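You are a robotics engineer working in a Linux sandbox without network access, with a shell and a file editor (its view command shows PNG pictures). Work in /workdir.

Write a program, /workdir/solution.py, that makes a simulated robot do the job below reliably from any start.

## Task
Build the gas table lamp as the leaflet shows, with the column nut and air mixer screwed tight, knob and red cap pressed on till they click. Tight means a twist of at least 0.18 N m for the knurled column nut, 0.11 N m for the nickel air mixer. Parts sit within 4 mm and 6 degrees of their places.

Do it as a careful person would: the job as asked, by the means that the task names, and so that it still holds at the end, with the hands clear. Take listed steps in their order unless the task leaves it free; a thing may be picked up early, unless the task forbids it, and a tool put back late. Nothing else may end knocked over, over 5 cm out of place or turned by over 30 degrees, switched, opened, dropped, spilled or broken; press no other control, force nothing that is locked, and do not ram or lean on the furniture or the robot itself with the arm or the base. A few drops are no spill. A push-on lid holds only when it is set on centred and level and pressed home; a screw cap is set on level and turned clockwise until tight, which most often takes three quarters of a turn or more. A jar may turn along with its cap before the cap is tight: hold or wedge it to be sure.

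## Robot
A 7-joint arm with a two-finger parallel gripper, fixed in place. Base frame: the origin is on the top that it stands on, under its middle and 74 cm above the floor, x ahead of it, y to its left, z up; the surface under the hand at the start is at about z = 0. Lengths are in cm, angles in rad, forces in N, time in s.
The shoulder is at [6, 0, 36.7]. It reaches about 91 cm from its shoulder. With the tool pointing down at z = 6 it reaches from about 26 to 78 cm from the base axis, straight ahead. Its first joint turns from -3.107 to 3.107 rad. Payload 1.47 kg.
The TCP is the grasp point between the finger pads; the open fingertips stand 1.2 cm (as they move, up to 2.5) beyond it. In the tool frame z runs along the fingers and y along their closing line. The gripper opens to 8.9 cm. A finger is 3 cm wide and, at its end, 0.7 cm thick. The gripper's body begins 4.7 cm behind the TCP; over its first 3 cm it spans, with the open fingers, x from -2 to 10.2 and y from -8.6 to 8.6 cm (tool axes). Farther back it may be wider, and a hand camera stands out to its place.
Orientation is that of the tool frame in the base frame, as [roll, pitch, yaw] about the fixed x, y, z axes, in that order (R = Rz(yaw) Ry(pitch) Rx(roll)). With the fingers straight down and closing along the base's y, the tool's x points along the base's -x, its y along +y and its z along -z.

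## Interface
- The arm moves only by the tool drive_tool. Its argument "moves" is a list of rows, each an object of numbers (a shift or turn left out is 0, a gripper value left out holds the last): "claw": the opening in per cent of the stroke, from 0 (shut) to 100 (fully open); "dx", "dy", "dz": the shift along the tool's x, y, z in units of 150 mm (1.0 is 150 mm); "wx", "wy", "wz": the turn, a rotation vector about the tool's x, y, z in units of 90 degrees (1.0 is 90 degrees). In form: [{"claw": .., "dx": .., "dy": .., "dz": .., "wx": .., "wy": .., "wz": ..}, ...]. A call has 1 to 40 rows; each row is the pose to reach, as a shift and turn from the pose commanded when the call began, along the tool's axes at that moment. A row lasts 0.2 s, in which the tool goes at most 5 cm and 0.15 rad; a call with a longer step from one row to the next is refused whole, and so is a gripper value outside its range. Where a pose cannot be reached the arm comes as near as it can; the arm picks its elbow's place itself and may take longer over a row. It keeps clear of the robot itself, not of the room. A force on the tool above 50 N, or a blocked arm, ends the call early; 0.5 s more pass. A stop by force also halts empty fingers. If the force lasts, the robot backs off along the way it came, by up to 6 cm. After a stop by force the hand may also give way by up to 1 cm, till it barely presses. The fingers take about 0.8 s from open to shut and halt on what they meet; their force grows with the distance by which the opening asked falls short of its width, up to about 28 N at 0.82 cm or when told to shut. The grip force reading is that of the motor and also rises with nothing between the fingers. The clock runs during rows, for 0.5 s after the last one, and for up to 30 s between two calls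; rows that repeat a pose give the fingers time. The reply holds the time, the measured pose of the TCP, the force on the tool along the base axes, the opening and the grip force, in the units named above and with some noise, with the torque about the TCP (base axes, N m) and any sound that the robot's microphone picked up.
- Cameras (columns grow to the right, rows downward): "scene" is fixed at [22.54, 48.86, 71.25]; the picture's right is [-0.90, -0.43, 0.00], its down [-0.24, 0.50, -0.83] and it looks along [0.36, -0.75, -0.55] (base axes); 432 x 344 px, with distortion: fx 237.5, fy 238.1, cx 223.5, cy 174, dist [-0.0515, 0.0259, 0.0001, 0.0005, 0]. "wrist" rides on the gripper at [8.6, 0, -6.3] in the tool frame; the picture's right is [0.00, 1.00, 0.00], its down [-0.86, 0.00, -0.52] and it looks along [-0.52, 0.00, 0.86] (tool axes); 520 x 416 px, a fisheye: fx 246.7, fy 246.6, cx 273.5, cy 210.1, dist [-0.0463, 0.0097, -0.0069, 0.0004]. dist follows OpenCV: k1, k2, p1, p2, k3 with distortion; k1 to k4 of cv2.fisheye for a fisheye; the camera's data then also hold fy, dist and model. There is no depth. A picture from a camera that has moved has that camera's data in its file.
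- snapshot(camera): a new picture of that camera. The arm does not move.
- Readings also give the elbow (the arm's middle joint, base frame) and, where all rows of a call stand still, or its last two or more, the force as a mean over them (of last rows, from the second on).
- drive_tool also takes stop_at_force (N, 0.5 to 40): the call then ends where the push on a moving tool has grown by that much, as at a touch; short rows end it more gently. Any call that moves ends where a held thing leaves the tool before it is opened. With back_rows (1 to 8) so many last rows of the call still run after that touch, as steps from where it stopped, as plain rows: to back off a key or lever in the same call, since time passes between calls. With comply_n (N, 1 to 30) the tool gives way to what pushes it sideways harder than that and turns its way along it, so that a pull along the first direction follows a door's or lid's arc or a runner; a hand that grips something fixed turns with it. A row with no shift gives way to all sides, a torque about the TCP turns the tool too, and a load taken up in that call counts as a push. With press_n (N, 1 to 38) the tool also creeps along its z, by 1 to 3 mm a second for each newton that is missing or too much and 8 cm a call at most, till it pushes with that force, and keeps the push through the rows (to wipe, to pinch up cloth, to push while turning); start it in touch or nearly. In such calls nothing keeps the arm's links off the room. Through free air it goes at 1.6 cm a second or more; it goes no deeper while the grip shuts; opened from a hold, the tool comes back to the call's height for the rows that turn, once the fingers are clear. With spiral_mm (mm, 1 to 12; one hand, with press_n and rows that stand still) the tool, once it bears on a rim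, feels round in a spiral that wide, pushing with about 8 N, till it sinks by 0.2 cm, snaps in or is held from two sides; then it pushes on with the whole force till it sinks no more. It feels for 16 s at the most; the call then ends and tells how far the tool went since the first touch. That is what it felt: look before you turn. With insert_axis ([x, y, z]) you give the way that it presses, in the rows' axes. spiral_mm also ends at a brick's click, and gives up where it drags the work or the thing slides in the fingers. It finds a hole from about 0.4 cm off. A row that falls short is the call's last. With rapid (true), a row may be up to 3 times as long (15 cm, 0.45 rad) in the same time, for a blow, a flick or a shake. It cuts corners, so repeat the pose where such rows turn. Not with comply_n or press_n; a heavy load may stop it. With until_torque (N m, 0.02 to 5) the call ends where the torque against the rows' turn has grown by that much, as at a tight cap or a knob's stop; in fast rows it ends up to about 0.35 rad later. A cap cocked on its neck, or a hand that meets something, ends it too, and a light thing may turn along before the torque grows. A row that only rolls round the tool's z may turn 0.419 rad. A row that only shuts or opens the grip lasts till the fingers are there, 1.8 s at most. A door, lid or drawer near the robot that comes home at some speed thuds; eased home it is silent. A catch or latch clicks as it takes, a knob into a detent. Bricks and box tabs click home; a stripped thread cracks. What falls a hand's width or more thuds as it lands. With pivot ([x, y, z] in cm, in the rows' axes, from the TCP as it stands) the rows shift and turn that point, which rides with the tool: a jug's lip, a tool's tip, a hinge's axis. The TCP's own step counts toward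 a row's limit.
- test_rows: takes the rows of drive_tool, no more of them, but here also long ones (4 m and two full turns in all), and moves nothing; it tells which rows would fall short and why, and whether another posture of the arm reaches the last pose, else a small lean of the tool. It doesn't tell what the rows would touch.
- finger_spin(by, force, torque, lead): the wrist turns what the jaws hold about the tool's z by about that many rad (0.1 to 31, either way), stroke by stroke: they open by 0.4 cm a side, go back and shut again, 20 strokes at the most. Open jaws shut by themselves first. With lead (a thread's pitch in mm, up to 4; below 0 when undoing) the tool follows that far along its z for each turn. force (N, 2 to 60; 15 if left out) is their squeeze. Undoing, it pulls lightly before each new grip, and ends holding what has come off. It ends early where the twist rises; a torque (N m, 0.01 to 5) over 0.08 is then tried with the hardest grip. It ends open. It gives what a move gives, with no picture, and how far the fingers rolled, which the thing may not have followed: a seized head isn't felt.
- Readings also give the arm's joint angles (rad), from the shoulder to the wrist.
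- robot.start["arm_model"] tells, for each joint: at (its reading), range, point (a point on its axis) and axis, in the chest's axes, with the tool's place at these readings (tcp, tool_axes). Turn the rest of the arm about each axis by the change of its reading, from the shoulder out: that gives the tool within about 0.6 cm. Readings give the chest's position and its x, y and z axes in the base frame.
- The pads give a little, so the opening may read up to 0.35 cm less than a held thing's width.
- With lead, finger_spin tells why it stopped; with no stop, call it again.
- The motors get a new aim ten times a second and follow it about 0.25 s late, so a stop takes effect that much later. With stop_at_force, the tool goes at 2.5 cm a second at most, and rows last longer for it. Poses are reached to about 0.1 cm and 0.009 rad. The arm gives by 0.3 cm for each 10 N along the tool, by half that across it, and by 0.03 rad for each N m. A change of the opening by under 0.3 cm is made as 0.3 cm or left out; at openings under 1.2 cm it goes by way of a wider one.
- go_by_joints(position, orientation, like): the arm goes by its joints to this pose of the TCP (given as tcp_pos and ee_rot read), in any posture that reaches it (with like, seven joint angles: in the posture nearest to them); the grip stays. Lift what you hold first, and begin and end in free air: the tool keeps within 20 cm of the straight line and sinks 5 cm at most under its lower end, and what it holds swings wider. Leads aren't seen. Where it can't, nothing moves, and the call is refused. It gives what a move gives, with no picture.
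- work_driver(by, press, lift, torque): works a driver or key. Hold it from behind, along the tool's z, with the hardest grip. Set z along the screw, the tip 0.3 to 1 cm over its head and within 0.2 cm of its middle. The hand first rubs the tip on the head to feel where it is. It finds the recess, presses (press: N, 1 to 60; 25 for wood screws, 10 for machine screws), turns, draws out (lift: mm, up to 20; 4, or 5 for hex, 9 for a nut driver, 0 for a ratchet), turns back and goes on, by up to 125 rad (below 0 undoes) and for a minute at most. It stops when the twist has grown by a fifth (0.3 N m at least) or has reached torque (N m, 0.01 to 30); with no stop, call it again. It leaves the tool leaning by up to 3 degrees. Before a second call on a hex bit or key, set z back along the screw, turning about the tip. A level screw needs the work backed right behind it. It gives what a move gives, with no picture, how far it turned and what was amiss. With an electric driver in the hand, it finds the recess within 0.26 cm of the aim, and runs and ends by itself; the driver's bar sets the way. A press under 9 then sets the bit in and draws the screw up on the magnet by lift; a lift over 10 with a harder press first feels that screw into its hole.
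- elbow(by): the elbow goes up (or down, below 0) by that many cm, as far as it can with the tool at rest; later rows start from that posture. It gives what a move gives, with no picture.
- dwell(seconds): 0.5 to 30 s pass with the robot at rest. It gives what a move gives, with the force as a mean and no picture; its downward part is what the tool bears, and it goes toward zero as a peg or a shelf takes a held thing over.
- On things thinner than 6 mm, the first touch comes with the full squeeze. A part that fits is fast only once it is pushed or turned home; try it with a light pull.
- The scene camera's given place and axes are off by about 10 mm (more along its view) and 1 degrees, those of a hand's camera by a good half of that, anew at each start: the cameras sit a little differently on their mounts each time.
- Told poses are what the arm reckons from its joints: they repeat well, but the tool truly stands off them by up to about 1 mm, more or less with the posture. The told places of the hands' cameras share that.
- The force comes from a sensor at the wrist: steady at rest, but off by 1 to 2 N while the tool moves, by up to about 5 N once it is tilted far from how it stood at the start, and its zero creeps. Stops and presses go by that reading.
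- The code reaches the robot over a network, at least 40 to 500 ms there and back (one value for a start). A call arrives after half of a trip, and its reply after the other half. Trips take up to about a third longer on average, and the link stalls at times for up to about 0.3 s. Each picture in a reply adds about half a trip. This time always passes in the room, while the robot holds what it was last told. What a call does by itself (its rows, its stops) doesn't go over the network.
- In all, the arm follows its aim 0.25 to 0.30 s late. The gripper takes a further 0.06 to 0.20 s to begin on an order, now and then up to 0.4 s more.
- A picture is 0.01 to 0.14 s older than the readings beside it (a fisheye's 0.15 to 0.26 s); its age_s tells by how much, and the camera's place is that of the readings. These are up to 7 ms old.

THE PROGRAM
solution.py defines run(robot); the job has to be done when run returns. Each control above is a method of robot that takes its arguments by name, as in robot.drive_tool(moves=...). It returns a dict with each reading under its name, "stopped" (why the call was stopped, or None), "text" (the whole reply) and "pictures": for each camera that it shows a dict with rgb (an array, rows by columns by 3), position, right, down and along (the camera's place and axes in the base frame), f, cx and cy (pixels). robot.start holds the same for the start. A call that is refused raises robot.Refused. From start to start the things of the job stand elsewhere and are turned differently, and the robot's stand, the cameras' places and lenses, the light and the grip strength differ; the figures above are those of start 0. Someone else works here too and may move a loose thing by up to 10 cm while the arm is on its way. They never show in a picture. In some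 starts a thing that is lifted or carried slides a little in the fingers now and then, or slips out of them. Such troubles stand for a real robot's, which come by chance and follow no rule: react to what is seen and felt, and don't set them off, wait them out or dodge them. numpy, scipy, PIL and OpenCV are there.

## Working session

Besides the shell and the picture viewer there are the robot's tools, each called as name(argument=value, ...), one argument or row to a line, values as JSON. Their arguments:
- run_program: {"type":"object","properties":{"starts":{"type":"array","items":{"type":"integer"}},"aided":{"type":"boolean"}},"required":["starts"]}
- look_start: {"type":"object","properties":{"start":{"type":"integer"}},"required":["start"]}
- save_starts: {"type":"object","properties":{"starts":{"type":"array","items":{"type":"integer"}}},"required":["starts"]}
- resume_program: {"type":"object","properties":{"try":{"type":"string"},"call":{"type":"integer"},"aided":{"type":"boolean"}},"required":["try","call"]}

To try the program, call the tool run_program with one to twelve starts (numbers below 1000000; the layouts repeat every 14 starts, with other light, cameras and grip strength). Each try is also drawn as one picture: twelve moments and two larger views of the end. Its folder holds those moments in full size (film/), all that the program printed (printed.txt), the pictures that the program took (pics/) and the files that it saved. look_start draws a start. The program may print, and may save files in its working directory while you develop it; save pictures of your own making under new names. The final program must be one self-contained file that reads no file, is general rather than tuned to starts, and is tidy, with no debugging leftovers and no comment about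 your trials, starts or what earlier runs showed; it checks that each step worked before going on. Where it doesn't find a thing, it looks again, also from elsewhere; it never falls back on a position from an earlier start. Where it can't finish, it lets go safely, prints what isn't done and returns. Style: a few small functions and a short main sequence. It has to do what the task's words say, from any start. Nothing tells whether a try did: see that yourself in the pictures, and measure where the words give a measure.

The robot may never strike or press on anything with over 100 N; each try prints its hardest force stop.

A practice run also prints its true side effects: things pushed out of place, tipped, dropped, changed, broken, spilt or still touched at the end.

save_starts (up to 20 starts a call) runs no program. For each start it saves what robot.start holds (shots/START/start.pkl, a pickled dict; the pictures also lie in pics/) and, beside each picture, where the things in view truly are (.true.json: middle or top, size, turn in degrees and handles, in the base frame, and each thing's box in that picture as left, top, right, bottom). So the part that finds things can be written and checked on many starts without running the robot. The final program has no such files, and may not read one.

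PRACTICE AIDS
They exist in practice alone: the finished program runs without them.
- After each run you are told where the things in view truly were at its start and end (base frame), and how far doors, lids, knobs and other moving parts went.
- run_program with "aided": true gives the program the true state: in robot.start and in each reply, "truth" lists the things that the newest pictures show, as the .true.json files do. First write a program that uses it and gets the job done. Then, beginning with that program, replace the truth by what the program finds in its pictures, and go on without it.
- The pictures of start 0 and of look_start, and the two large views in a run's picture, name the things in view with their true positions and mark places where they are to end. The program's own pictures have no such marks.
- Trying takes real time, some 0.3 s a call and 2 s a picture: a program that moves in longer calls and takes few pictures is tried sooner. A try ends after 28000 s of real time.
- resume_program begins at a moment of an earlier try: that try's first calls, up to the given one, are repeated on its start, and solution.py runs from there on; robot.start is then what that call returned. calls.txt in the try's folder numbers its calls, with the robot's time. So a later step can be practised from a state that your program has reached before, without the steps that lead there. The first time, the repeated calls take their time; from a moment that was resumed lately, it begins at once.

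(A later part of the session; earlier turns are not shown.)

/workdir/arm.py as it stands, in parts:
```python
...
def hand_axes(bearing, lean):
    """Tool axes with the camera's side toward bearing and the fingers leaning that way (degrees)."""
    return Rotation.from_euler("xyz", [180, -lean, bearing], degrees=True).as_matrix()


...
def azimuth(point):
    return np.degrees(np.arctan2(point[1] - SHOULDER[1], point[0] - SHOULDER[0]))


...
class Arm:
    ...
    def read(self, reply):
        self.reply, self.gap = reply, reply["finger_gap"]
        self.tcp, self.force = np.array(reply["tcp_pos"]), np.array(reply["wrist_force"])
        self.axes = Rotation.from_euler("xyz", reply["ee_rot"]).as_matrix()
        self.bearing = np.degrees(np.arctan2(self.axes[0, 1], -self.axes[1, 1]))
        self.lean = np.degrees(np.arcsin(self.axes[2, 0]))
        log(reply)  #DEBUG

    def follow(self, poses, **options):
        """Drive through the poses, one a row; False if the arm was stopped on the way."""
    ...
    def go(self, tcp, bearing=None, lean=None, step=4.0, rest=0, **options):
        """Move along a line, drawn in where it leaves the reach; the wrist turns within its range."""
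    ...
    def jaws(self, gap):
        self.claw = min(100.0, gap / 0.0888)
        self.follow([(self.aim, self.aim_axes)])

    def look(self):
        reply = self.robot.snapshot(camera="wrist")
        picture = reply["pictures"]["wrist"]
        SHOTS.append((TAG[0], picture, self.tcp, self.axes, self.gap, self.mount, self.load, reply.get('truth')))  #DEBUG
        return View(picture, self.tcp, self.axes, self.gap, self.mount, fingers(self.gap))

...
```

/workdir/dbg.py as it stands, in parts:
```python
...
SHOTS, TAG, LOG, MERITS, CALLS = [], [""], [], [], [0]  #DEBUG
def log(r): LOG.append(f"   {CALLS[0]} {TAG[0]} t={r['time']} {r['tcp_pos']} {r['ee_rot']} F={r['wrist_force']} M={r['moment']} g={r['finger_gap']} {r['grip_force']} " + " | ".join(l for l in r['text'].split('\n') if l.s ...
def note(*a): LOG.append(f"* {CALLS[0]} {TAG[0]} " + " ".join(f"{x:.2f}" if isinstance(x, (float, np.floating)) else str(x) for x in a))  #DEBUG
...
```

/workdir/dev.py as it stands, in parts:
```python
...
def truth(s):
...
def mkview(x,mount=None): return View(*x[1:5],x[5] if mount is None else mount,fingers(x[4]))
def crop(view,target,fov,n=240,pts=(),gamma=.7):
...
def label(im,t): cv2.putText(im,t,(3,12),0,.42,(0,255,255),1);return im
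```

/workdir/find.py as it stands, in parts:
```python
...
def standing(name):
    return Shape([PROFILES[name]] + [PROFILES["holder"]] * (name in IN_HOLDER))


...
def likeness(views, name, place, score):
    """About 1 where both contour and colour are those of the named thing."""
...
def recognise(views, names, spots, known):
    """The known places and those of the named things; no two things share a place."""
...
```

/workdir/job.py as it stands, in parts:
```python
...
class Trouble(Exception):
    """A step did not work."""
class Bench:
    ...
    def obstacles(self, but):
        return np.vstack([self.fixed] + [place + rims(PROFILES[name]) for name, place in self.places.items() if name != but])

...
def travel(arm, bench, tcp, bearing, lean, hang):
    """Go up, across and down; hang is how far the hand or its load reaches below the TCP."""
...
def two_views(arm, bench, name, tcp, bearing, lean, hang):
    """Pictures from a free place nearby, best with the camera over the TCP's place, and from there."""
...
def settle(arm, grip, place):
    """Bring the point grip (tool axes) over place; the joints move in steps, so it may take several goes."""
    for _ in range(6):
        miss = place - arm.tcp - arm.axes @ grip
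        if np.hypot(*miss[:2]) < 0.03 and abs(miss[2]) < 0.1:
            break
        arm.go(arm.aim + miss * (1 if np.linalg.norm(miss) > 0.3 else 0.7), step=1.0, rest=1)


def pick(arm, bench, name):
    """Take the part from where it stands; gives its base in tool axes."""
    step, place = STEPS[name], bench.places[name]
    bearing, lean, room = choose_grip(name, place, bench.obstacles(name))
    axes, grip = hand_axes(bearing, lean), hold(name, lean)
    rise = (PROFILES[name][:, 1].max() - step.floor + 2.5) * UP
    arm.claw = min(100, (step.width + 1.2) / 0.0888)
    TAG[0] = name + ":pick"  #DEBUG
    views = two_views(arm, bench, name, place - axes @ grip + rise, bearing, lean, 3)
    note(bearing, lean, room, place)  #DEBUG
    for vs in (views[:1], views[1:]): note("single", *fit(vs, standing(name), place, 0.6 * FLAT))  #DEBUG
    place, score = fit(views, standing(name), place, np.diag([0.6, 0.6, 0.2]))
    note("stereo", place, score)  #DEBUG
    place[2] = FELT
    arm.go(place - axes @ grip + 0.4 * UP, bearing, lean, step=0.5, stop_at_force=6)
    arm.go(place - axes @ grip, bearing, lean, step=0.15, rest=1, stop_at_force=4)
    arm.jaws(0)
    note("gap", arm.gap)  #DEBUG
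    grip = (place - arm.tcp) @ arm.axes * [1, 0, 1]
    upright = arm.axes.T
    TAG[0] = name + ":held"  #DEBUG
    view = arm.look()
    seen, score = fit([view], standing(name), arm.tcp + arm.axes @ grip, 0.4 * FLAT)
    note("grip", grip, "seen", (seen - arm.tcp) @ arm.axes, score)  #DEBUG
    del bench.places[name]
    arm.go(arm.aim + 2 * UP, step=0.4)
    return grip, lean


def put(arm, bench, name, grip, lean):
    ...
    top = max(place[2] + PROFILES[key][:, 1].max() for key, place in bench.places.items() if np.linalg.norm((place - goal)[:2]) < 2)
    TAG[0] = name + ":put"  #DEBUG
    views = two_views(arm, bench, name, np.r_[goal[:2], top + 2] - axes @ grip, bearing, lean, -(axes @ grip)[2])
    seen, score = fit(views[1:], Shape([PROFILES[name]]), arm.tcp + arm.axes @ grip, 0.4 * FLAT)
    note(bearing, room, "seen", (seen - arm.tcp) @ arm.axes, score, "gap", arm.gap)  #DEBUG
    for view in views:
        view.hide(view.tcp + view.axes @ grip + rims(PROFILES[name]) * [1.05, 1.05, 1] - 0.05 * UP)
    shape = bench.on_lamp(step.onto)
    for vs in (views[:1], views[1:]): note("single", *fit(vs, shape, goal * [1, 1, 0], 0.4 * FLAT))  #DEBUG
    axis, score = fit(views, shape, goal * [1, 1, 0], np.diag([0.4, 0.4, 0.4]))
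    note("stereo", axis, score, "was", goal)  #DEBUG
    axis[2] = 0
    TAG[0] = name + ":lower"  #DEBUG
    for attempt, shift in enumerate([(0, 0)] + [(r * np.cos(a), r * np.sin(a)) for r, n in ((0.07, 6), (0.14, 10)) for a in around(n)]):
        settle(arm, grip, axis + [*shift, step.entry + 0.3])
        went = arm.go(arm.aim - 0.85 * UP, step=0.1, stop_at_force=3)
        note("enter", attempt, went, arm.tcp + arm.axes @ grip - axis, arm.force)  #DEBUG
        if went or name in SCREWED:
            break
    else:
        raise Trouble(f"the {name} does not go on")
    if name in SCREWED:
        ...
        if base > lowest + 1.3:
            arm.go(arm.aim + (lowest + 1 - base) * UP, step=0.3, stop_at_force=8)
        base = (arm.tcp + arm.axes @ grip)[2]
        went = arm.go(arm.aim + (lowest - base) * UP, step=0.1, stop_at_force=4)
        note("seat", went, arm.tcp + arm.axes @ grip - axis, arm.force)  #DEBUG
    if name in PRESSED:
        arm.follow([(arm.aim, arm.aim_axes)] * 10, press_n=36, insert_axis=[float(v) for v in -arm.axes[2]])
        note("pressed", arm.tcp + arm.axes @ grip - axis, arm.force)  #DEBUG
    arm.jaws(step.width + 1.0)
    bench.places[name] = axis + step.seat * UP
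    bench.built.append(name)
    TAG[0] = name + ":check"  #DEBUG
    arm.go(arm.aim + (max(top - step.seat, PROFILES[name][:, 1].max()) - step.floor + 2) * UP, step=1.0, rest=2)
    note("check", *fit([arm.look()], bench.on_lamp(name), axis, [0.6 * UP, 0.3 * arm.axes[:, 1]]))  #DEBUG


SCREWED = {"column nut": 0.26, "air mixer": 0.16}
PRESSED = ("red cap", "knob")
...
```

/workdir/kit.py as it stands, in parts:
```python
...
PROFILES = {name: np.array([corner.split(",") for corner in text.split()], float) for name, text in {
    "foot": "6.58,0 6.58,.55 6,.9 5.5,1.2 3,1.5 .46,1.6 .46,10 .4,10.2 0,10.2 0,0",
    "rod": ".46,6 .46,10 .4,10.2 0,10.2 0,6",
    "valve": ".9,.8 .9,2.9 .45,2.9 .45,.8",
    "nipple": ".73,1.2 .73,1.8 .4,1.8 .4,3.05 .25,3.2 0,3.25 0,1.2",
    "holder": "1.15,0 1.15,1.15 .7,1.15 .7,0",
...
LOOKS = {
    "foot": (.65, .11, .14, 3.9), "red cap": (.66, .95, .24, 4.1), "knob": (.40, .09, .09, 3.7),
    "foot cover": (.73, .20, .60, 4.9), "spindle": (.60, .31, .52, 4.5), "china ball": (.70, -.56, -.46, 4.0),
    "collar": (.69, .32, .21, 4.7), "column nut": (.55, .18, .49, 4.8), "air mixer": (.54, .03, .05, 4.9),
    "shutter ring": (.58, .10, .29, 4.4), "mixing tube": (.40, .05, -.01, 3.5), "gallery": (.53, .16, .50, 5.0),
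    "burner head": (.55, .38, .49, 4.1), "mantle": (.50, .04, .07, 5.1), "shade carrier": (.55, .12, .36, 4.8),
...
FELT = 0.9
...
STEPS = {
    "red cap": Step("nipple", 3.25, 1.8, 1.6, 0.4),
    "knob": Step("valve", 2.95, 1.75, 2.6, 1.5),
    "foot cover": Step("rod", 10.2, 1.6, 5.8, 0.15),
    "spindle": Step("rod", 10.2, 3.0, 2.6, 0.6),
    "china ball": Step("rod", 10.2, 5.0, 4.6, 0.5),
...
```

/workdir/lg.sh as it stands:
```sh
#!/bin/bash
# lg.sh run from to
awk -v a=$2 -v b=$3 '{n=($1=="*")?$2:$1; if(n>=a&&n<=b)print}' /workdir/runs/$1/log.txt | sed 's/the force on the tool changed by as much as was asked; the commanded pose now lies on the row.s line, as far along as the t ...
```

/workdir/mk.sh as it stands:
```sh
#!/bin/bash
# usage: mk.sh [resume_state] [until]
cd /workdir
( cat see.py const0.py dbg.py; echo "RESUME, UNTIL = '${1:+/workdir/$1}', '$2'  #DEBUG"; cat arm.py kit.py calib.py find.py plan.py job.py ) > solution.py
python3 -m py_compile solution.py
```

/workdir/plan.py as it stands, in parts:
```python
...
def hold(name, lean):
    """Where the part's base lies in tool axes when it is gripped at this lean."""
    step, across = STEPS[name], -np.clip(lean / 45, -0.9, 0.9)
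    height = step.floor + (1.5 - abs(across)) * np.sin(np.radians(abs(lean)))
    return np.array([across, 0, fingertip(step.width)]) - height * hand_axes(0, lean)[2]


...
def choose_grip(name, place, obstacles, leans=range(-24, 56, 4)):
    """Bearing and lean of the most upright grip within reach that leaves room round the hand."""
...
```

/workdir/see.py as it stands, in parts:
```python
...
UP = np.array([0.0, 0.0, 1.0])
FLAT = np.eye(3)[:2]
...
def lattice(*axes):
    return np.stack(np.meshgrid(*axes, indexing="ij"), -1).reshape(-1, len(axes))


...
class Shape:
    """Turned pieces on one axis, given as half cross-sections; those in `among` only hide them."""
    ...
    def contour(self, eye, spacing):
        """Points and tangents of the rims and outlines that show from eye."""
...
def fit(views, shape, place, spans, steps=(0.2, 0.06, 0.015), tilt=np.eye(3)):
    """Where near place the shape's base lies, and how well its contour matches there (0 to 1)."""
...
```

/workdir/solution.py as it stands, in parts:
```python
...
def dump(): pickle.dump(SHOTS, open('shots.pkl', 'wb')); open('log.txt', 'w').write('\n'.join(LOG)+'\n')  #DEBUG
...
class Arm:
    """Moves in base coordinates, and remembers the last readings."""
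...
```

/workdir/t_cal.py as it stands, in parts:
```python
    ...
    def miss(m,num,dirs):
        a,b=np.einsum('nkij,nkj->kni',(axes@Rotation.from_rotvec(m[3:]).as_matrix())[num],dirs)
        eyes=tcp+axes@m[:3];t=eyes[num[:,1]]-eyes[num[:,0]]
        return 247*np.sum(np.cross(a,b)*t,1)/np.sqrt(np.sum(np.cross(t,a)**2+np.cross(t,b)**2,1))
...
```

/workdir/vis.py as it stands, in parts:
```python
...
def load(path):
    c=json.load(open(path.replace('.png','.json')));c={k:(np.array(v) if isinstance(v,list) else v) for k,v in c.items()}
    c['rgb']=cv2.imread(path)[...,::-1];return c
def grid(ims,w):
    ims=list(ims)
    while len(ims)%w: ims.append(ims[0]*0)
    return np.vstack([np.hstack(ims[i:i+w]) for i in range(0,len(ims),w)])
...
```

View /workdir/v/a.png

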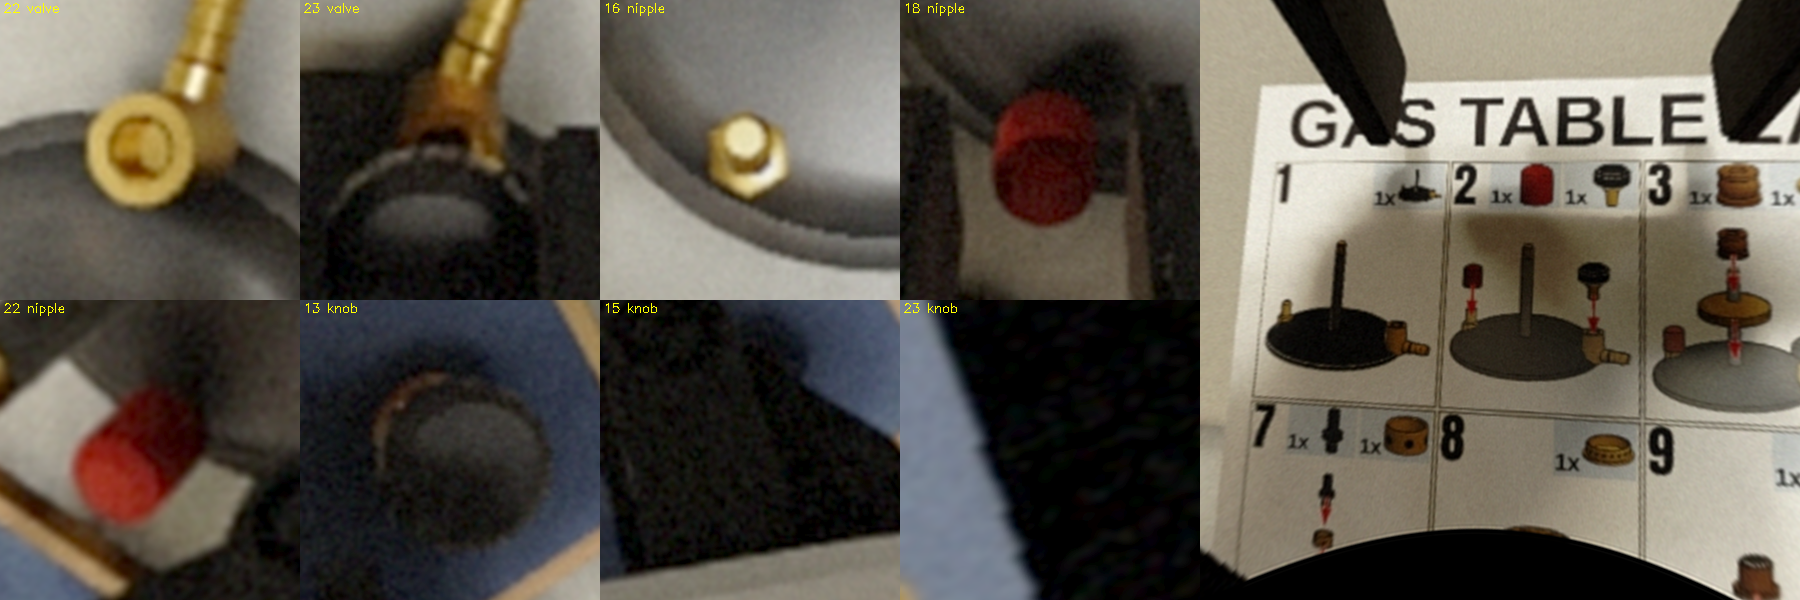

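```bash
cd /workdir && python3 - <<'E'
s=open('job.py').read()
a=s.index('    for attempt, shift in enumerate');b=s.index('    arm.jaws(step.width + 1.0)')
s=s[:a]+'''    base = lambda: arm.tcp + arm.axes @ grip - axis
    down = lambda: [float(v) for v in -arm.aim_axes[2]]
    settle(arm, grip, axis + [0, 0, step.entry + 0.3])
    went = arm.go(arm.aim - 1.0 * UP, step=0.1, stop_at_force=6)
    note("enter", went, base(), arm.force)  #DEBUG
    lowest = 3.6 if name == "foot cover" else step.seat - 0.6
    if not went and base()[2] > step.seat + 0.4 and name not in SCREWED:
        arm.follow([(arm.aim, arm.aim_axes)] * 3, press_n=8, spiral_mm=3, insert_axis=down())
        note("spiral", base(), arm.force)  #DEBUG
    else:
        if base()[2] > lowest + 1.3:
            arm.go(arm.aim + (lowest + 1 - base()[2]) * UP, step=0.3, stop_at_force=8)
        went = arm.go(arm.aim + (lowest - base()[2]) * UP, step=0.1, stop_at_force=4)
        note("seat", went, base(), arm.force)  #DEBUG
    if name in SCREWED:
        arm.look()
        arm.read(arm.robot.finger_spin(by=30, force=15, torque=SCREWED[name], lead=1.5))
        note("spin", base())  #DEBUG
        arm.aim, arm.aim_axes = arm.tcp, arm.axes
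    if name in PRESSED:
        arm.follow([(arm.aim, arm.aim_axes)] * 3, press_n=36, spiral_mm=2, insert_axis=down())
        note("pressed", base(), arm.force)  #DEBUG
        arm.go(arm.aim + 0.025 * arm.force[2] * UP, step=0.3)
        note("eased", base(), arm.force)  #DEBUG
'''+s[b:]
s=s.replace("for _ in range(6):\n        miss","for _ in range(3):\n        miss").replace("np.hypot(*miss[:2]) < 0.03","np.hypot(*miss[:2]) < 0.06")
s=s.replace('''    place[2] = FELT
''','''    if score < 0.6 * LOOKS[name][0]: raise Trouble(f"the {name} is gone")
    place[2] = FELT
''')
open('job.py','w').write(s)
E
ls runs/008_start0/*.pkl; ./mk.sh runs/008_start0/state_knob_56.pkl "column nut"
```

```text
runs/008_start0/shots.pkl
runs/008_start0/state_knob_56.pkl
runs/008_start0/state_red_cap_26.pkl
```

resume_program(
  try="008_start0",
  call=56,
  aided=true,
)

```text
start 0: the program ran to its end; ended at 387 s after 125 calls; force stops 0; side effects: none; picture: runs/009_start0/film.png
truly, at the start (base frame, cm): table lamp foot middle [33.2, -40.5, 5.1], turned -91.0 degrees; brass foot cover middle [19.0, -22.6, 1.6], turned -97.0 degrees; bronze spindle middle [19.2, -53.7, 1.9], turned -90.0 degrees; blue china ball middle [33.3, -61.0, 2.4], turned -90.0 degrees; copper collar middle [19.2, -60.3, 1.4], turned -90.0 degrees; air shutter ring middle [26.2, -60.3, 1.7], turned -90.0 degrees; blued mixing tube middle [40.1, -73.6, 3.3], turned -90.0 degrees; pierced gallery middle [29.0, -23.7, 1.8], turned -97.0 degrees; bronze burner head middle [26.2, -66.9, 1.9], turned -90.0 degrees; white lamp mantle middle [33.1, -73.6, 3.4], turned -90.0 degrees; shade carrier middle [23.1, -8.6, 1.5], turned -97.0 degrees; glass chimney middle [40.9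, -62.4, 5.9], turned -90.0 degrees; green glass shade middle [38.2, -10.4, 4.3], turned -97.0 degrees; nickel shade crown middle [38.9, -24.9, 1.5], turned -97.0 degrees; copper smoke cowl middle [36.7, -53.8, 2.5], turned -90.0 degrees; knurled column nut middle [19.2, -66.9, 2.2], turned -90.0 degrees
truly, at the end (base frame, cm): table lamp foot middle [33.2, -40.5, 5.1], turned -91.0 degrees; brass foot cover middle [33.3, -39.1, 2.3], turned -142.0 degrees; bronze spindle middle [33.3, -39.0, 4.0], turned -130.0 degrees; blue china ball middle [33.2, -39.1, 6.5], turned 48.0 degrees; copper collar middle [33.3, -39.0, 8.5], turned -137.0 degrees; air shutter ring middle [26.2, -60.3, 1.7], turned -90.0 degrees; pierced gallery middle [29.0, -23.7, 1.8], turned -97.0 degrees; bronze burner head middle [26.2, -66.9, 1.9], turned -90.0 degrees; shade carrier middle [23.1, -8.6, 1.5], turned -97.0 degrees; glass chimney middle [40.9, -62.4, 5.9], turned -90.0 degrees; green glass shade middle [38.2, -10.4, 4.3], turned -97.0 degrees; nickel shade crown middle [38.9, -24.9, 1.5], turned -97.0 degrees; copper smoke cowl middle [36.7, -53.8, 2.5], turned -90.0 degrees; knurled column nut middle [22.1, -66.1, 2.2], turned -90.0 degrees; nickel air mixer middle [26.2, -53.7, 2.3], turned -90.0 degrees; black gas knob middle [33.1, -45.3, 3.7], turned -20.0 degrees
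```

```bash
cd /workdir; cat > nt.sh <<'E'
#!/bin/bash
# notes and remarkable replies
grep -E '^\*|[0-9] [a-z]+[a-z:]* [a-z]' /workdir/runs/$1/log.txt | grep -E '^\*| g=[0-9.]+ [0-9.]+ [a-z]' | grep -E "${2:-.}" | grep -vE "${3:-zzzz}" | sed -E 's/the force on the tool changed by as much as was asked; the commanded pose now lies on the row.s line, as far along as the tool got/FSTOP/; s/ t=.* g=/ g=/; s/, / /g; s/  */ /g; s/\[ /[/g' | grep -vE 'row [0-9]+: FSTOP$' | cut -c1-${4:-400}
E
chmod +x nt.sh; ./nt.sh 009_start0
```

```text
* 62 knob:pick -139.85 20 1.58 [19.14 -73.44 0.9 ]
* 62 knob:pick single [19.11 -73.5 0.9 ] 0.39
* 62 knob:pick single [19.16 -73.52 0.9 ] 0.37
* 62 knob:pick stereo [19.14 -73.52 0.93] 0.37
* 65 knob:pick gap 2.59
* 66 knob:held grip [-1.11 0. 4.28] seen [-0.86 -0.03 4.37] 0.22
* 73 knob:put -69.06 1.01 seen [-0.98 0.01 4.33] 0.34 gap 2.59
* 73 knob:put single [33.16 -45.31 0. ] 0.39
* 73 knob:put single [33.07 -45.23 0. ] 0.31
* 73 knob:put stereo [33.11 -45.33 0.18] 0.36 was [33.18 -45.34 1.75]
* 77 knob:lower enter False [0.07 0.01 2.64] [0.1 0.4 1.7]
 78 knob:lower g=2.59 27.7 the tool went since the first touch: [-0.01 0.02 -0.46]
* 78 knob:lower spiral [0.05 0.04 2.13] [1.2 0.7 7.5]
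 79 knob:lower g=2.59 28.3 the tool went since the first touch: [0.0 0.02 0.01]
* 79 knob:lower pressed [0.05 0.03 2.14] [3. -1.5 5.9]
* 80 knob:lower eased [0.05 0.04 2.15] [3.3 -2.1 4. ]
* 83 knob:check check [33.22 -45.29 0.07] 0.30
* 89 foot cover:pick -9.95 0 1.68 [19.06 -22.58 0.9 ]
* 89 foot cover:pick single [19.05 -22.55 0.9 ] 0.53
* 89 foot cover:pick single [19.03 -22.53 0.9 ] 0.53
* 89 foot cover:pick stereo [19.08 -22.59 1.03] 0.56
* 92 foot cover:pick gap 5.81
* 93 foot cover:held grip [-0.07 -0. 2.24] seen [-0.18 -0.01 2.24] 0.38
* 100 foot cover:put -55.13 -0.46 seen [-0.21 -0.01 2.24] 0.42 gap 5.81
* 100 foot cover:put single [33.29 -39.04 0. ] 0.68
* 100 foot cover:put single [33.56 -39.56 0. ] 0.40
* 100 foot cover:put stereo [33.28 -39.02 0.28] 0.62 was [33.28 -39.14 1.6 ]
* 103 foot cover:lower enter True [0.03 -0.03 9.54] [-0.1 -0.6 -0.9]
* 105 foot cover:lower seat True [0.05 -0.06 3.63] [-0.1 -0.1 -1. ]
* 108 foot cover:check check [33.33 -38.99 -0.1 ] 0.60
* 114 spindle:pick -16.11 0 1.52 [19.3 -53.75 0.9 ]
* 114 spindle:pick single [19.26 -53.7 0.9 ] 0.61
* 114 spindle:pick single [19.23 -53.63 0.9 ] 0.34
* 114 spindle:pick stereo [19.28 -53.68 0.97] 0.46
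* 117 spindle:pick gap 2.48
* 118 spindle:held grip [0. -0. 3.11] seen [0.02 -0. 3.11] 0.15
* 125 spindle:put -55.13 0.59 seen [0.02 -0. 3.11] 0.42 gap 2.48
* 125 spindle:put single [33.23 -39.13 0. ] 0.70
* 125 spindle:put single [33.31 -39.14 0. ] 0.45
* 125 spindle:put stereo [33.2 -39.01 -0.26] 0.52 was [33.28 -39.14 3. ]
* 127 spindle:lower enter True [0.07 -0.03 9.55] [0.2 -0.3 -0.7]
* 129 spindle:lower seat False [0.09 -0. 2.97] [0.1 0. 0.3]
* 132 spindle:check check [33.25 -38.97 -0.18] 0.47
* 138 china ball:pick -195.91 0 1.51 [33.28 -61.02 0.9 ]
* 138 china ball:pick single [33.29 -60.9 0.9 ] 0.71
* 138 china ball:pick single [33.31 -60.97 0.9 ] 0.59
* 138 china ball:pick stereo [33.31 -60.95 0.86] 0.63
* 141 china ball:pick gap 4.51
* 142 china ball:held grip [0.05 0. 2.9 ] seen [0.02 -0.01 2.9 ] 0.33
* 149 china ball:put -55.13 1.69 seen [0.04 0.11 2.9 ] 0.39 gap 4.51
* 149 china ball:put single [33.29 -39.02 0. ] 0.71
* 149 china ball:put single [33.26 -38.99 0. ] 0.45
* 149 china ball:put stereo [33.29 -39.02 -0.14] 0.59 was [33.28 -39.14 5. ]
* 152 china ball:lower enter True [-0.07 -0.09 9.5 ] [-2.4 -1.5 0. ]
* 154 china ball:lower seat False [-0.08 -0.12 8.66] [0.1 -0.2 -0.4]
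* 157 china ball:check check [33.28 -39.03 -0.29] 0.53
* 163 collar:pick -7.71 0 1.50 [19.14 -60.31 0.9 ]
* 163 collar:pick single [19.28 -60.33 0.9 ] 0.64
* 163 collar:pick single [19.26 -60.3 0.9 ] 0.54
* 163 collar:pick stereo [19.23 -60.28 0.84] 0.59
* 166 collar:pick gap 2.77
* 167 collar:held grip [-0.05 -0. 2.64] seen [0.02 -0.01 2.64] 0.38
* 174 collar:put -55.13 0.83 seen [-0.09 -0.05 2.64] 0.41 gap 2.77
* 174 collar:put single [33.26 -39.05 0. ] 0.77
* 174 collar:put single [33.28 -39.13 0. ] 0.54
* 174 collar:put stereo [33.26 -39.05 0.54] 0.71 was [33.28 -39.14 8. ]
* 176 collar:lower enter True [0.04 0. 9.57] [0. -0.2 -0.3]
* 178 collar:lower seat False [0.02 -0.02 7.98] [0. 0. 0.2]
* 181 collar:check check [33.27 -39.04 -0.13] 0.60
```

```bash
cd /workdir && ./lg.sh 009_start0 77 80 | grep -v '^\*'; ./lg.sh 009_start0 150 155| grep -v '^\*'; cat > t_v.py <<'E'
exec(open('dev.py').read())
S=pickle.load(open(f'runs/009_start0/shots.pkl','rb'));T=truth(0)
ims=[]
ax=np.array([33.27,-39.05,0])
for i,x in enumerate(S):
    if 'put' in x[0] and 'knob' not in x[0] or 'check' in x[0] and 'knob' not in x[0]:
        v=mkview(x);p,t=Shape([PROFILES['rod']]).contour(v.eye-ax,.3)
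        ims.append(label(crop(v,ax+[0,0,10.2],6,260,[p+ax]),f'{i} {x[0]}'))
cv2.imwrite('v/a.png',grid(ims,6))
E
python3 t_v.py
```

```text
 77 knob:lower t=162.2 [33.02 -44.93 7.04] [-3.137 -0.349 -1.211] F=[0.1 0.4 1.7] M=[0.01 0.01 -0.01] g=2.59 27.8 stopped in row 11: FSTOP
 78 knob:lower t=179.8 [33.01 -44.9 6.53] [-3.138 -0.349 -1.225] F=[1.2 0.7 7.5] M=[-0.01 -0.03 0.08] g=2.59 27.7 the tool went since the first touch: [-0.01 0.02 -0.46]
 79 knob:lower t=196.9 [33.0 -44.88 6.54] [-3.14 -0.356 -1.224] F=[3.0 -1.5 5.9] M=[-0.07 -0.08 0.09] g=2.59 28.3 the tool went since the first touch: [0.0 0.02 0.01]
 80 knob:lower t=198.0 [32.98 -44.87 6.55] [-3.135 -0.358 -1.216] F=[3.3 -2.1 4.0] M=[-0.08 -0.14 -0.09] g=2.59 28.1 
 150 china ball:lower t=332.0 [33.25 -39.06 13.47] [3.14 -0.002 -0.963] F=[0.3 -0.1 -0.8] M=[0.02 0.04 0.0] g=4.51 27.1 
 151 china ball:lower t=333.3 [33.21 -38.97 13.45] [3.14 -0.002 -0.965] F=[0.2 -0.1 -0.7] M=[0.03 0.03 -0.01] g=4.51 27.3 
 152 china ball:lower t=336.4 [33.2 -39.06 12.4] [3.137 -0.002 -0.965] F=[-2.4 -1.5 0.0] M=[0.04 0.08 -0.01] g=4.51 27.4 
 153 china ball:lower t=338.5 [33.2 -39.07 11.54] [3.131 -0.002 -0.963] F=[-1.6 -1.4 -2.0] M=[-0.03 0.12 -0.01] g=4.51 27.2 stopped in row 6: FSTOP
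 154 china ball:lower t=339.9 [33.2 -39.08 11.56] [3.133 -0.002 -0.963] F=[0.1 -0.2 -0.4] M=[-0.1 0.32 0.01] g=4.51 27.9 stopped in row 3: FSTOP
 155 china ball:lower t=341.4 [33.27 -39.02 11.53] [3.142 -0.004 -0.963] F=[0.0 -0.6 -0.2] M=[0.09 0.0 0.0] g=5.55 0.1 
```

View /workdir/v/a.png

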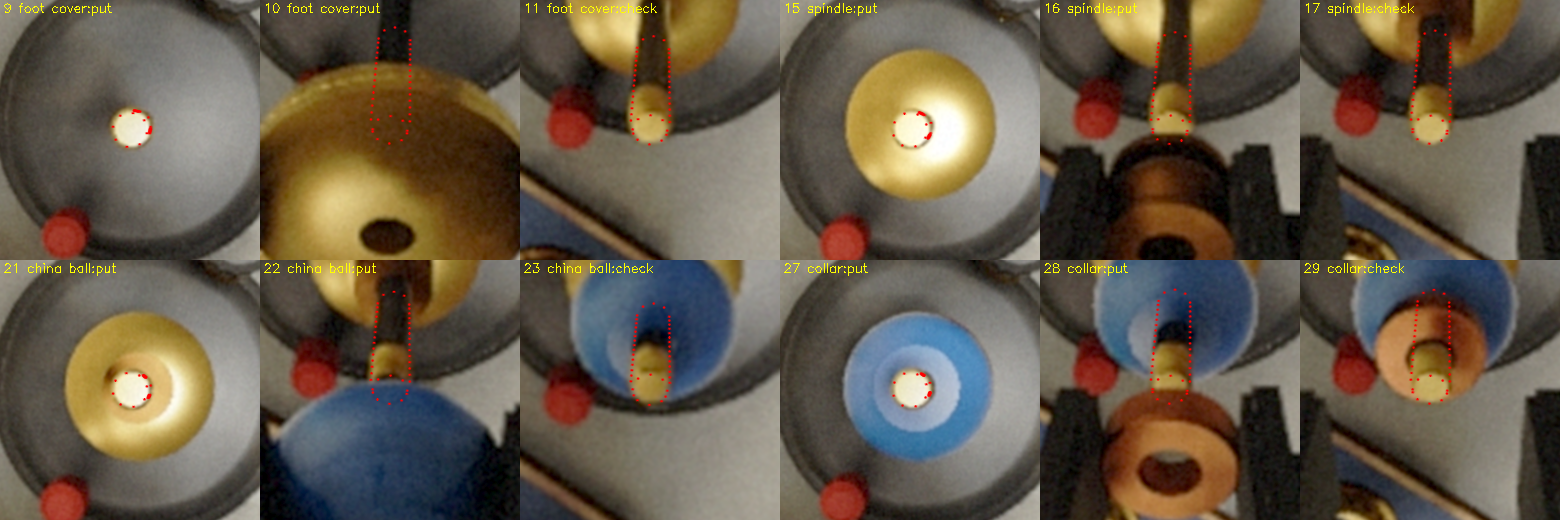

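```bash
cd /workdir && cat > x.py <<'E'
def run(robot):
    arm=Arm(robot);arm.claw=0
    arm.go(arm.aim-2*UP,step=0.2,comply_n=2,stop_at_force=8)
    arm.look()
    arm.go(np.r_[arm.aim[:2],7.5],step=0.2,comply_n=2,stop_at_force=8)
    arm.look()
    dump()
E
./mk.sh; cat x.py >> solution.py
```

```text
(no output)
```

resume_program(
  try="009_start0",
  call=152,
)

```text
start 0: the program ran to its end; ended at 345 s after 4 calls; force stops 0; side effects: tl ball is still touched; picture: runs/010_start0/film.png
truly, at the start (base frame, cm): table lamp foot middle [33.2, -40.5, 5.1], turned -91.0 degrees; brass foot cover middle [19.0, -22.6, 1.6], turned -97.0 degrees; bronze spindle middle [19.2, -53.7, 1.9], turned -90.0 degrees; blue china ball middle [33.3, -61.0, 2.4], turned -90.0 degrees; copper collar middle [19.2, -60.3, 1.4], turned -90.0 degrees; air shutter ring middle [26.2, -60.3, 1.7], turned -90.0 degrees; blued mixing tube middle [40.1, -73.6, 3.3], turned -90.0 degrees; pierced gallery middle [29.0, -23.7, 1.8], turned -97.0 degrees; bronze burner head middle [26.2, -66.9, 1.9], turned -90.0 degrees; white lamp mantle middle [33.1, -73.6, 3.4], turned -90.0 degrees; shade carrier middle [23.1, -8.6, 1.5], turned -97.0 degrees; glass chimney middle [40.9, -62.4, 5.9], turned -90.0 degrees; green glass shade middle [38.2, -10.4, 4.3], turned -97.0 degrees; nickel shade crown middle [38.9, -24.9, 1.5], turned -97.0 degrees; copper smoke cowl middle [36.7, -53.8, 2.5], turned -90.0 degrees; knurled column nut middle [19.2, -66.9, 2.2], turned -90.0 degrees
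truly, at the end (base frame, cm): table lamp foot middle [33.2, -40.5, 5.1], turned -91.0 degrees; brass foot cover middle [33.3, -39.1, 2.3], turned -142.0 degrees; bronze spindle middle [33.3, -39.0, 4.0], turned -130.0 degrees; blue china ball middle [33.2, -39.1, 6.5], turned 49.0 degrees; copper collar middle [19.2, -60.3, 1.4], turned -90.0 degrees; air shutter ring middle [26.2, -60.3, 1.7], turned -90.0 degrees; pierced gallery middle [29.0, -23.7, 1.8], turned -97.0 degrees; bronze burner head middle [26.2, -66.9, 1.9], turned -90.0 degrees; shade carrier middle [23.1, -8.6, 1.5], turned -97.0 degrees; green glass shade middle [38.2, -10.4, 4.3], turned -97.0 degrees; nickel shade crown middle [38.9, -24.9, 1.5], turned -97.0 degrees; copper smoke cowl middle [36.7, -53.8, 2.5], turned -90.0 degrees; knurled column nut middle [22.1, -66.1, 2.2], turned -90.0 degrees; nickel air mixer middle [26.2, -53.7, 2.3], turned -90.0 degrees; black gas knob middle [33.1, -45.3, 3.7], turned -20.0 degrees; gas table lamp leaflet middle [57.0, -39.0, 13.3], turned -90.0 degrees
```

```bash
cd /workdir; ./lg.sh 010_start0 0 10 500
```

```text
 0 t=336.4 [33.27 -38.98 12.4] [3.14 0.0 -0.963] F=[0.0 -0.5 -0.7] M=[0.06 0.02 0.0] g=4.51 27.6 
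 0 t=339.6 [33.23 -39.02 10.44] [3.14 -0.002 -0.963] F=[0.2 -0.2 -0.7] M=[0.03 0.03 0.0] g=4.51 27.3 
 0 t=344.5 [33.22 -39.02 7.9] [3.138 0.0 -0.963] F=[-0.1 0.5 1.1] M=[0.02 0.05 0.0] g=4.51 27.6 stopped in row 15: FSTOP
```

```bash
cd /workdir && python3 - <<'E'
s=open('job.py').read()
a=s.index('def pick(');b=s.index('    arm.go(place - axes @ grip + 0.4')
s=s[:a]+'''def search(arm, bench, name):
    """Look round a part's last place from two sides, and note where it is now."""
    old, views = bench.places[name], []
    for turn in (-60, 60):
        axes = hand_axes(azimuth(old) + turn, 10)
        travel(arm, bench, old + 24 * UP - axes @ arm.mount[:3], azimuth(old) + turn, 10, 3)
        views.append(arm.look())
    others = {key: place for key, place in bench.places.items() if key != name}
    spots = old + lattice(np.arange(-10, 11, 5), np.arange(-10, 11, 5), [0])
    bench.places.update(recognise(views, [name], spots, others))
    note("search", old, bench.places[name], [(round(float(m), 2), p, a) for m, n, p, a, f in MERITS[-4:]])  #DEBUG


def pick(arm, bench, name):
    """Take the part from where it stands; gives its base in tool axes."""
    step = STEPS[name]
    rise = (PROFILES[name][:, 1].max() - step.floor + 2.5) * UP
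    arm.claw = min(100, (step.width + 1.2) / 0.0888)
    TAG[0] = name + ":pick"  #DEBUG
    for _ in range(3):
        place = bench.places[name]
        bearing, lean, room = choose_grip(name, place, bench.obstacles(name))
        axes, grip = hand_axes(bearing, lean), hold(name, lean)
        views = two_views(arm, bench, name, place - axes @ grip + rise, bearing, lean, 3)
        note(bearing, lean, room, place, "single", *[x for vs in (views[:1], views[1:]) for x in fit(vs, standing(name), place, 0.6 * FLAT)])  #DEBUG
        place, score = fit(views, standing(name), place, np.diag([0.6, 0.6, 0.2]))
        note("stereo", place, score, likeness(views, name, place, score))  #DEBUG
        if score > 0.5 * LOOKS[name][0]:
            break
        search(arm, bench, name)
    else:
        raise Trouble(f"the {name} is gone")
    place[2] = FELT
'''+s[b:]
s=s.replace('''    view = arm.look()
    seen, score = fit([view], standing(name), arm.tcp + arm.axes @ grip, 0.4 * FLAT)
    note("grip", grip, "seen", (seen - arm.tcp) @ arm.axes, score)  #DEBUG
''','').replace('''    note("gap", arm.gap)  #DEBUG
''','''    note("gap", arm.gap, "grip", (place - arm.tcp) @ arm.axes)  #DEBUG
''')
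s=s.replace('''    for vs in (views[:1], views[1:]): note("single", *fit(vs, shape, goal * [1, 1, 0], 0.4 * FLAT))  #DEBUG
    axis, score = fit(views, shape, goal * [1, 1, 0], np.diag([0.4, 0.4, 0.4]))
    note("stereo", axis, score, "was", goal)  #DEBUG
''','''    axis, score = fit(views, shape, goal * [1, 1, 0], np.diag([0.3, 0.3, 0.3]), (0.06, 0.015))
    note("stereo", axis, score, "single", *[x for vs in (views[:1], views[1:]) for x in fit(vs, shape, goal * [1, 1, 0], 0.3 * FLAT, (0.06, 0.015))])  #DEBUG
''')
a=s.index('    if not went and base()');b=s.index('    if name in SCREWED:\n        arm.look')
s=s[:a]+'''    if not went and base()[2] > step.entry - 0.15 and name not in SCREWED:
        arm.follow([(arm.aim, arm.aim_axes)] * 3, press_n=6, spiral_mm=3, insert_axis=down())
        note("spiral", base(), arm.force)  #DEBUG
    for _ in range(3):
        if base()[2] > lowest + 1.3:
            arm.go(arm.aim + (lowest + 1 - base()[2]) * UP, step=0.3, stop_at_force=8, comply_n=2)
            note("slide", base(), arm.force)  #DEBUG
    went = arm.go(arm.aim + (lowest - base()[2]) * UP, step=0.1, stop_at_force=5, comply_n=2)
    note("seat", went, base(), arm.force)  #DEBUG
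    if base()[2] > lowest + 1.6 and name not in SCREWED and name not in PRESSED:
        arm.look()
        raise Trouble("not seated")
'''+s[b:]
s=s.replace("* 3, press_n=36, spiral_mm=2,","* 10, press_n=37,")
s=s.replace('''        note("spin", base())  #DEBUG
''','''        note("spin", base())  #DEBUG
        for _ in range(3):
            if "twist" in arm.reply["text"] or arm.reply["stopped"]: break
            arm.read(arm.robot.finger_spin(by=30, force=15, torque=SCREWED[name], lead=1.5))
''')
open('job.py','w').write(s)
E
./mk.sh runs/008_start0/state_knob_56.pkl "shutter ring"; ls runs/009_start0/*.pkl;  ./mk.sh runs/009_start0/state_column_nut_181.pkl "shutter ring"
```

```text
runs/009_start0/shots.pkl
runs/009_start0/state_china_ball_132.pkl
runs/009_start0/state_collar_157.pkl
runs/009_start0/state_column_nut_181.pkl
runs/009_start0/state_foot_cover_83.pkl
runs/009_start0/state_knob_56.pkl
runs/009_start0/state_spindle_108.pkl
```

resume_program(
  try="009_start0",
  call=181,
  aided=true,
)

```text
start 0: the program ran to its end; ended at 770 s after 78 calls; force stops 0; side effects: none; picture: runs/011_start0/film.png
truly, at the start (base frame, cm): table lamp foot middle [33.2, -40.5, 5.1], turned -91.0 degrees; brass foot cover middle [19.0, -22.6, 1.6], turned -97.0 degrees; bronze spindle middle [19.2, -53.7, 1.9], turned -90.0 degrees; blue china ball middle [33.3, -61.0, 2.4], turned -90.0 degrees; copper collar middle [19.2, -60.3, 1.4], turned -90.0 degrees; air shutter ring middle [26.2, -60.3, 1.7], turned -90.0 degrees; blued mixing tube middle [40.1, -73.6, 3.3], turned -90.0 degrees; pierced gallery middle [29.0, -23.7, 1.8], turned -97.0 degrees; bronze burner head middle [26.2, -66.9, 1.9], turned -90.0 degrees; white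 lamp mantle middle [33.1, -73.6, 3.4], turned -90.0 degrees; shade carrier middle [23.1, -8.6, 1.5], turned -97.0 degrees; glass chimney middle [40.9, -62.4, 5.9], turned -90.0 degrees; green glass shade middle [38.2, -10.4, 4.3], turned -97.0 degrees; nickel shade crown middle [38.9, -24.9, 1.5], turned -97.0 degrees; copper smoke cowl middle [36.7, -53.8, 2.5], turned -90.0 degrees; knurled column nut middle [19.2, -66.9, 2.2], turned -90.0 degrees
truly, at the end (base frame, cm): table lamp foot middle [33.2, -40.4, 5.1], turned -91.0 degrees; brass foot cover middle [33.3, -39.0, 2.3], turned -142.0 degrees; bronze spindle middle [33.3, -39.0, 4.0], turned -130.0 degrees; blue china ball middle [33.2, -39.0, 6.5], turned 50.0 degrees; copper collar middle [19.9, -55.6, 1.4], turned -98.0 degrees; air shutter ring middle [26.8, -57.6, 1.7], turned -97.0 degrees; blued mixing tube middle [39.1, -72.7, 3.3], turned -98.0 degrees; pierced gallery middle [29.0, -23.7, 1.8], turned -97.0 degrees; bronze burner head middle [26.1, -64.2, 1.9], turned -97.0 degrees; white lamp mantle middle [32.2, -71.8, 3.4], turned -97.0 degrees; shade carrier middle [23.1, -8.6, 1.5], turned -97.0 degrees; glass chimney middle [41.2, -61.4, 5.9], turned -97.0 degrees; green glass shade middle [38.2, -10.4, 4.3], turned -97.0 degrees; nickel shade crown middle [38.9, -24.9, 1.5], turned -97.0 degrees; copper smoke cowl middle [38.1, -52.3, 2.5], turned -97.0 degrees; knurled column nut middle [33.3, -39.0, 10.3], turned -166.0 degrees
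```

```bash
cd /workdir; ./nt.sh 011_start0 . zzz 600
```

```text
* 187 column nut:pick -8.89 0 1.66 [19.14 -66.95 0.9 ] single [18.88 -66.82 0.9 ] 0.04 [18.69 -67.8 0.9 ] 0.10
* 187 column nut:pick stereo [19.61 -67.34 0.91] 0.04 -0.49
* 193 column nut:pick search [19.14 -66.95 0.9 ] [22.11 -63.05 0.9 ] [(1.05 array([22.11 -63.05 0.9 ]) True) (0.94 array([22.04 -63.05 0.9 ]) False) (0.71 array([25.86 -64.3 0.9 ]) True) (0.57 array([19.92 -55.78 0.9 ]) True)]
* 199 column nut:pick 4.33 -4 1.09 [22.11 -63.05 0.9 ] single [22.12 -63.02 0.9 ] 0.56 [22.06 -63.04 0.9 ] 0.41
* 199 column nut:pick stereo [22.14 -63.05 1. ] 0.49 0.65
* 202 column nut:pick gap 2.55 grip [0.12 0. 2.95]
* 209 column nut:put -65.13 0.58 seen [-0.03 0. 2.96] 0.44 gap 2.55
* 209 column nut:put stereo [33.26 -38.93 -0.3 ] 0.56 single [33.28 -38.93 0. ] 0.54 [33.32 -39.14 0. ] 0.65
* 212 column nut:lower enter False [0.02 -0.13 9.55] [1.1 -2.9 -0.8]
* 213 column nut:lower seat False [0.02 -0.13 9.55] [-0.2 -1.2 0.5]
 215 column nut:lower g=3.89 0.0 fingers rolled: 18.85 | strokes: 7
* 215 column nut:lower spin [-0.07 -0.01 9.44]
 216 column nut:lower g=3.89 0.1 fingers rolled: 15.708 | strokes: 6
 217 column nut:lower g=3.92 0.0 fingers rolled: 2.321 | strokes: 4 | stopped: the twist at the wrist rose to the torque asked for
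* 220 column nut:check check [33.33 -39. -0.1 ] 0.52
* 226 air mixer:pick -69.36 0 2.64 [26.25 -53.75 0.9 ] single [25.73 -53.28 0.9 ] 0.07 [25.52 -54.6 0.9 ] 0.04
* 226 air mixer:pick stereo [26.37 -54.33 1.25] 0.03 -0.23
* 234 air mixer:pick search [26.25 -53.75 0.9 ] [27.5 -51.25 0.9 ] [(0.87 array([27.5 -51.25 0.9 ]) True) (0.87 array([27.5 -51.25 0.9 ]) False) (0.78 array([26.8 -57.89 0.9 ]) True) (0.35 array([26.17 -63.98 0.9 ]) True)]
* 240 air mixer:pick -67.24 0 1.52 [27.5 -51.25 0.9 ] single [27.43 -51.27 0.9 ] 0.55 [27.55 -51.28 0.9 ] 0.46
* 240 air mixer:pick stereo [27.53 -51.2 0.8 ] 0.47 0.78
* 243 air mixer:pick gap 2.37 grip [0.01 -0.02 3.29]
* 250 air mixer:put -55.00 1.04 seen [-0.01 -0.05 3.29] 0.51 gap 2.37
* 250 air mixer:put stereo [33.23 -39.05 0. ] 0.56 single [33.22 -39.05 0. ] 0.75 [33.25 -39.04 0. ] 0.44
* 252 air mixer:lower enter True [0.02 -0.01 10.95] [0.1 -0.1 -0.1]
* 253 air mixer:lower seat False [0.02 -0.01 10.95] [0. -0.4 0.1]
 255 air mixer:lower g=3.66 0.0 fingers rolled: 19.199 | strokes: 7
* 255 air mixer:lower spin [-0. 0.01 10.9 ]
 256 air mixer:lower g=3.59 0.0 fingers rolled: 5.219 | strokes: 4 | stopped: the twist at the wrist rose to the torque asked for
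* 259 air mixer:check check [33.24 -39.08 0.01] 0.46
```

```bash
cd /workdir && ./lg.sh 011_start0 181 193 170| grep -v '^\*'; ./lg.sh 011_start0 210 219 250| grep -v '^\*'; python3 - <<'E'
import pickle
for i,x in enumerate(pickle.load(open('/workdir/runs/011_start0/shots.pkl','rb'))[:5]):
    print(i,x[0],[(t['name'],t['centre']) for t in x[7] if 'nut' in t['name'] or 'collar' in t['name'] or 'shutter' in t['name']])
E
```

```text
 182 column nut:pick t=387.9 [33.21 -39.15 16.58] [3.136 0.0 -0.965] F=[0.1 -0.1 -0.1] M=[0.04 0.01 -0.01] g=3.81 0.1 
 183 column nut:pick t=390.6 [20.04 -61.04 16.34] [-3.136 -0.004 -0.157] F=[0.1 -0.4 -0.1] M=[0.07 0.02 -0.01] g=3.81 0.0 
 184 column nut:pick t=392.4 [20.05 -61.0 8.39] [-3.142 0.002 -0.157] F=[0.2 -0.4 -0.1] M=[0.06 0.04 -0.01] g=3.81 0.0 
 186 column nut:pick t=394.9 [19.16 -66.96 8.42] [-3.142 0.002 -0.157] F=[0.2 -0.1 -0.3] M=[0.04 0.03 -0.01] g=3.81 0.1 
 188 column nut:pick t=397.2 [19.1 -66.99 16.42] [-3.142 0.002 -0.157] F=[0.1 -0.2 -0.1] M=[0.05 0.02 -0.01] g=3.81 0.0 
 189 column nut:pick t=402.1 [24.6 -62.84 16.88] [-3.136 -0.171 -2.424] F=[0.2 0.1 -0.1] M=[0.0 0.03 0.01] g=3.81 0.0 
 191 column nut:pick t=404.0 [24.61 -62.84 16.87] [-3.136 -0.171 -2.424] F=[0.2 -0.1 0.0] M=[0.04 0.03 0.0] g=3.81 0.1 
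 192 column nut:pick t=408.6 [12.87 -64.25 16.92] [3.138 -0.172 -0.332] F=[0.2 -0.3 -0.3] M=[0.06 0.02 0.0] g=3.81 0.1 
 210 column nut:lower t=437.6 [33.26 -38.95 13.5] [-3.138 0.068 -1.136] F=[0.4 -0.2 -0.9] M=[0.05 0.05 0.01] g=2.55 27.6 
 211 column nut:lower t=439.0 [33.29 -39.05 13.49] [-3.138 0.068 -1.136] F=[0.3 -0.2 -0.8] M=[0.05 0.05 0.01] g=2.55 28.0 
 212 column nut:lower t=442.4 [33.31 -39.13 12.5] [-3.14 0.064 -1.137] F=[1.1 -2.9 -0.8] M=[-0.06 0.02 0.0] g=2.55 27.6 stopped in row 11: FSTOP
 213 column nut:lower t=444.0 [33.31 -39.13 12.5] [-3.14 0.064 -1.137] F=[-0.2 -1.2 0.5] M=[0.01 0.03 0.0] g=2.55 28.2 stopped in row 4: FSTOP
 215 column nut:lower t=507.4 [33.28 -39.24 12.38] [3.128 -0.063 1.984] F=[0.2 -0.2 -0.6] M=[0.05 0.03 0.0] g=3.89 0.0 fingers rolled: 18.85 | strokes: 7
 216 column nut:lower t=567.8 [33.25 -39.23 12.46] [3.114 -0.061 1.97] F=[0.4 -0.4 -0.4] M=[0.08 0.07 0.01] g=3.89 0.1 fingers rolled: 15.708 | strokes: 6
 217 column nut:lower t=601.9 [33.31 -39.21 12.49] [3.098 0.045 -2.335] F=[0.1 -0.4 -0.6] M=[0.08 0.01 0.0] g=3.92 0.0 fingers rolled: 2.321 | strokes: 4 | stopped: the twist at the wrist rose to the torque asked for
 218 column nut:lower t=603.6 [33.31 -39.21 12.48] [3.098 0.045 -2.335] F=[0.2 -0.4 -0.7] M=[0.08 0.02 -0.01] g=3.59 0.0 
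 219 column nut:check t=605.9 [33.21 -39.23 16.82] [3.098 0.045 -2.335] F=[0.0 -0.2 -0.5] M=[0.05 0.0 -0.01] g=3.59 0.0 
0 column nut:pick [('copper collar', [19.9, -55.6, 1.4]), ('air shutter ring', [26.8, -57.6, 1.7]), ('knurled column nut', [22.1, -63.0, 2.2])]
1 column nut:pick [('copper collar', [19.9, -55.6, 1.4]), ('air shutter ring', [26.8, -57.6, 1.7]), ('knurled column nut', [22.1, -63.0, 2.2])]
2 column nut:pick [('copper collar', [19.9, -55.6, 1.4]), ('air shutter ring', [26.8, -57.6, 1.7]), ('knurled column nut', [22.1, -63.0, 2.2])]
3 column nut:pick [('copper collar', [19.9, -55.6, 1.4]), ('air shutter ring', [26.8, -57.6, 1.7]), ('knurled column nut', [22.1, -63.0, 2.2])]
4 column nut:pick [('copper collar', [19.9, -55.6, 1.4]), ('air shutter ring', [26.8, -57.6, 1.7]), ('knurled column nut', [22.1, -63.0, 2.2])]
```

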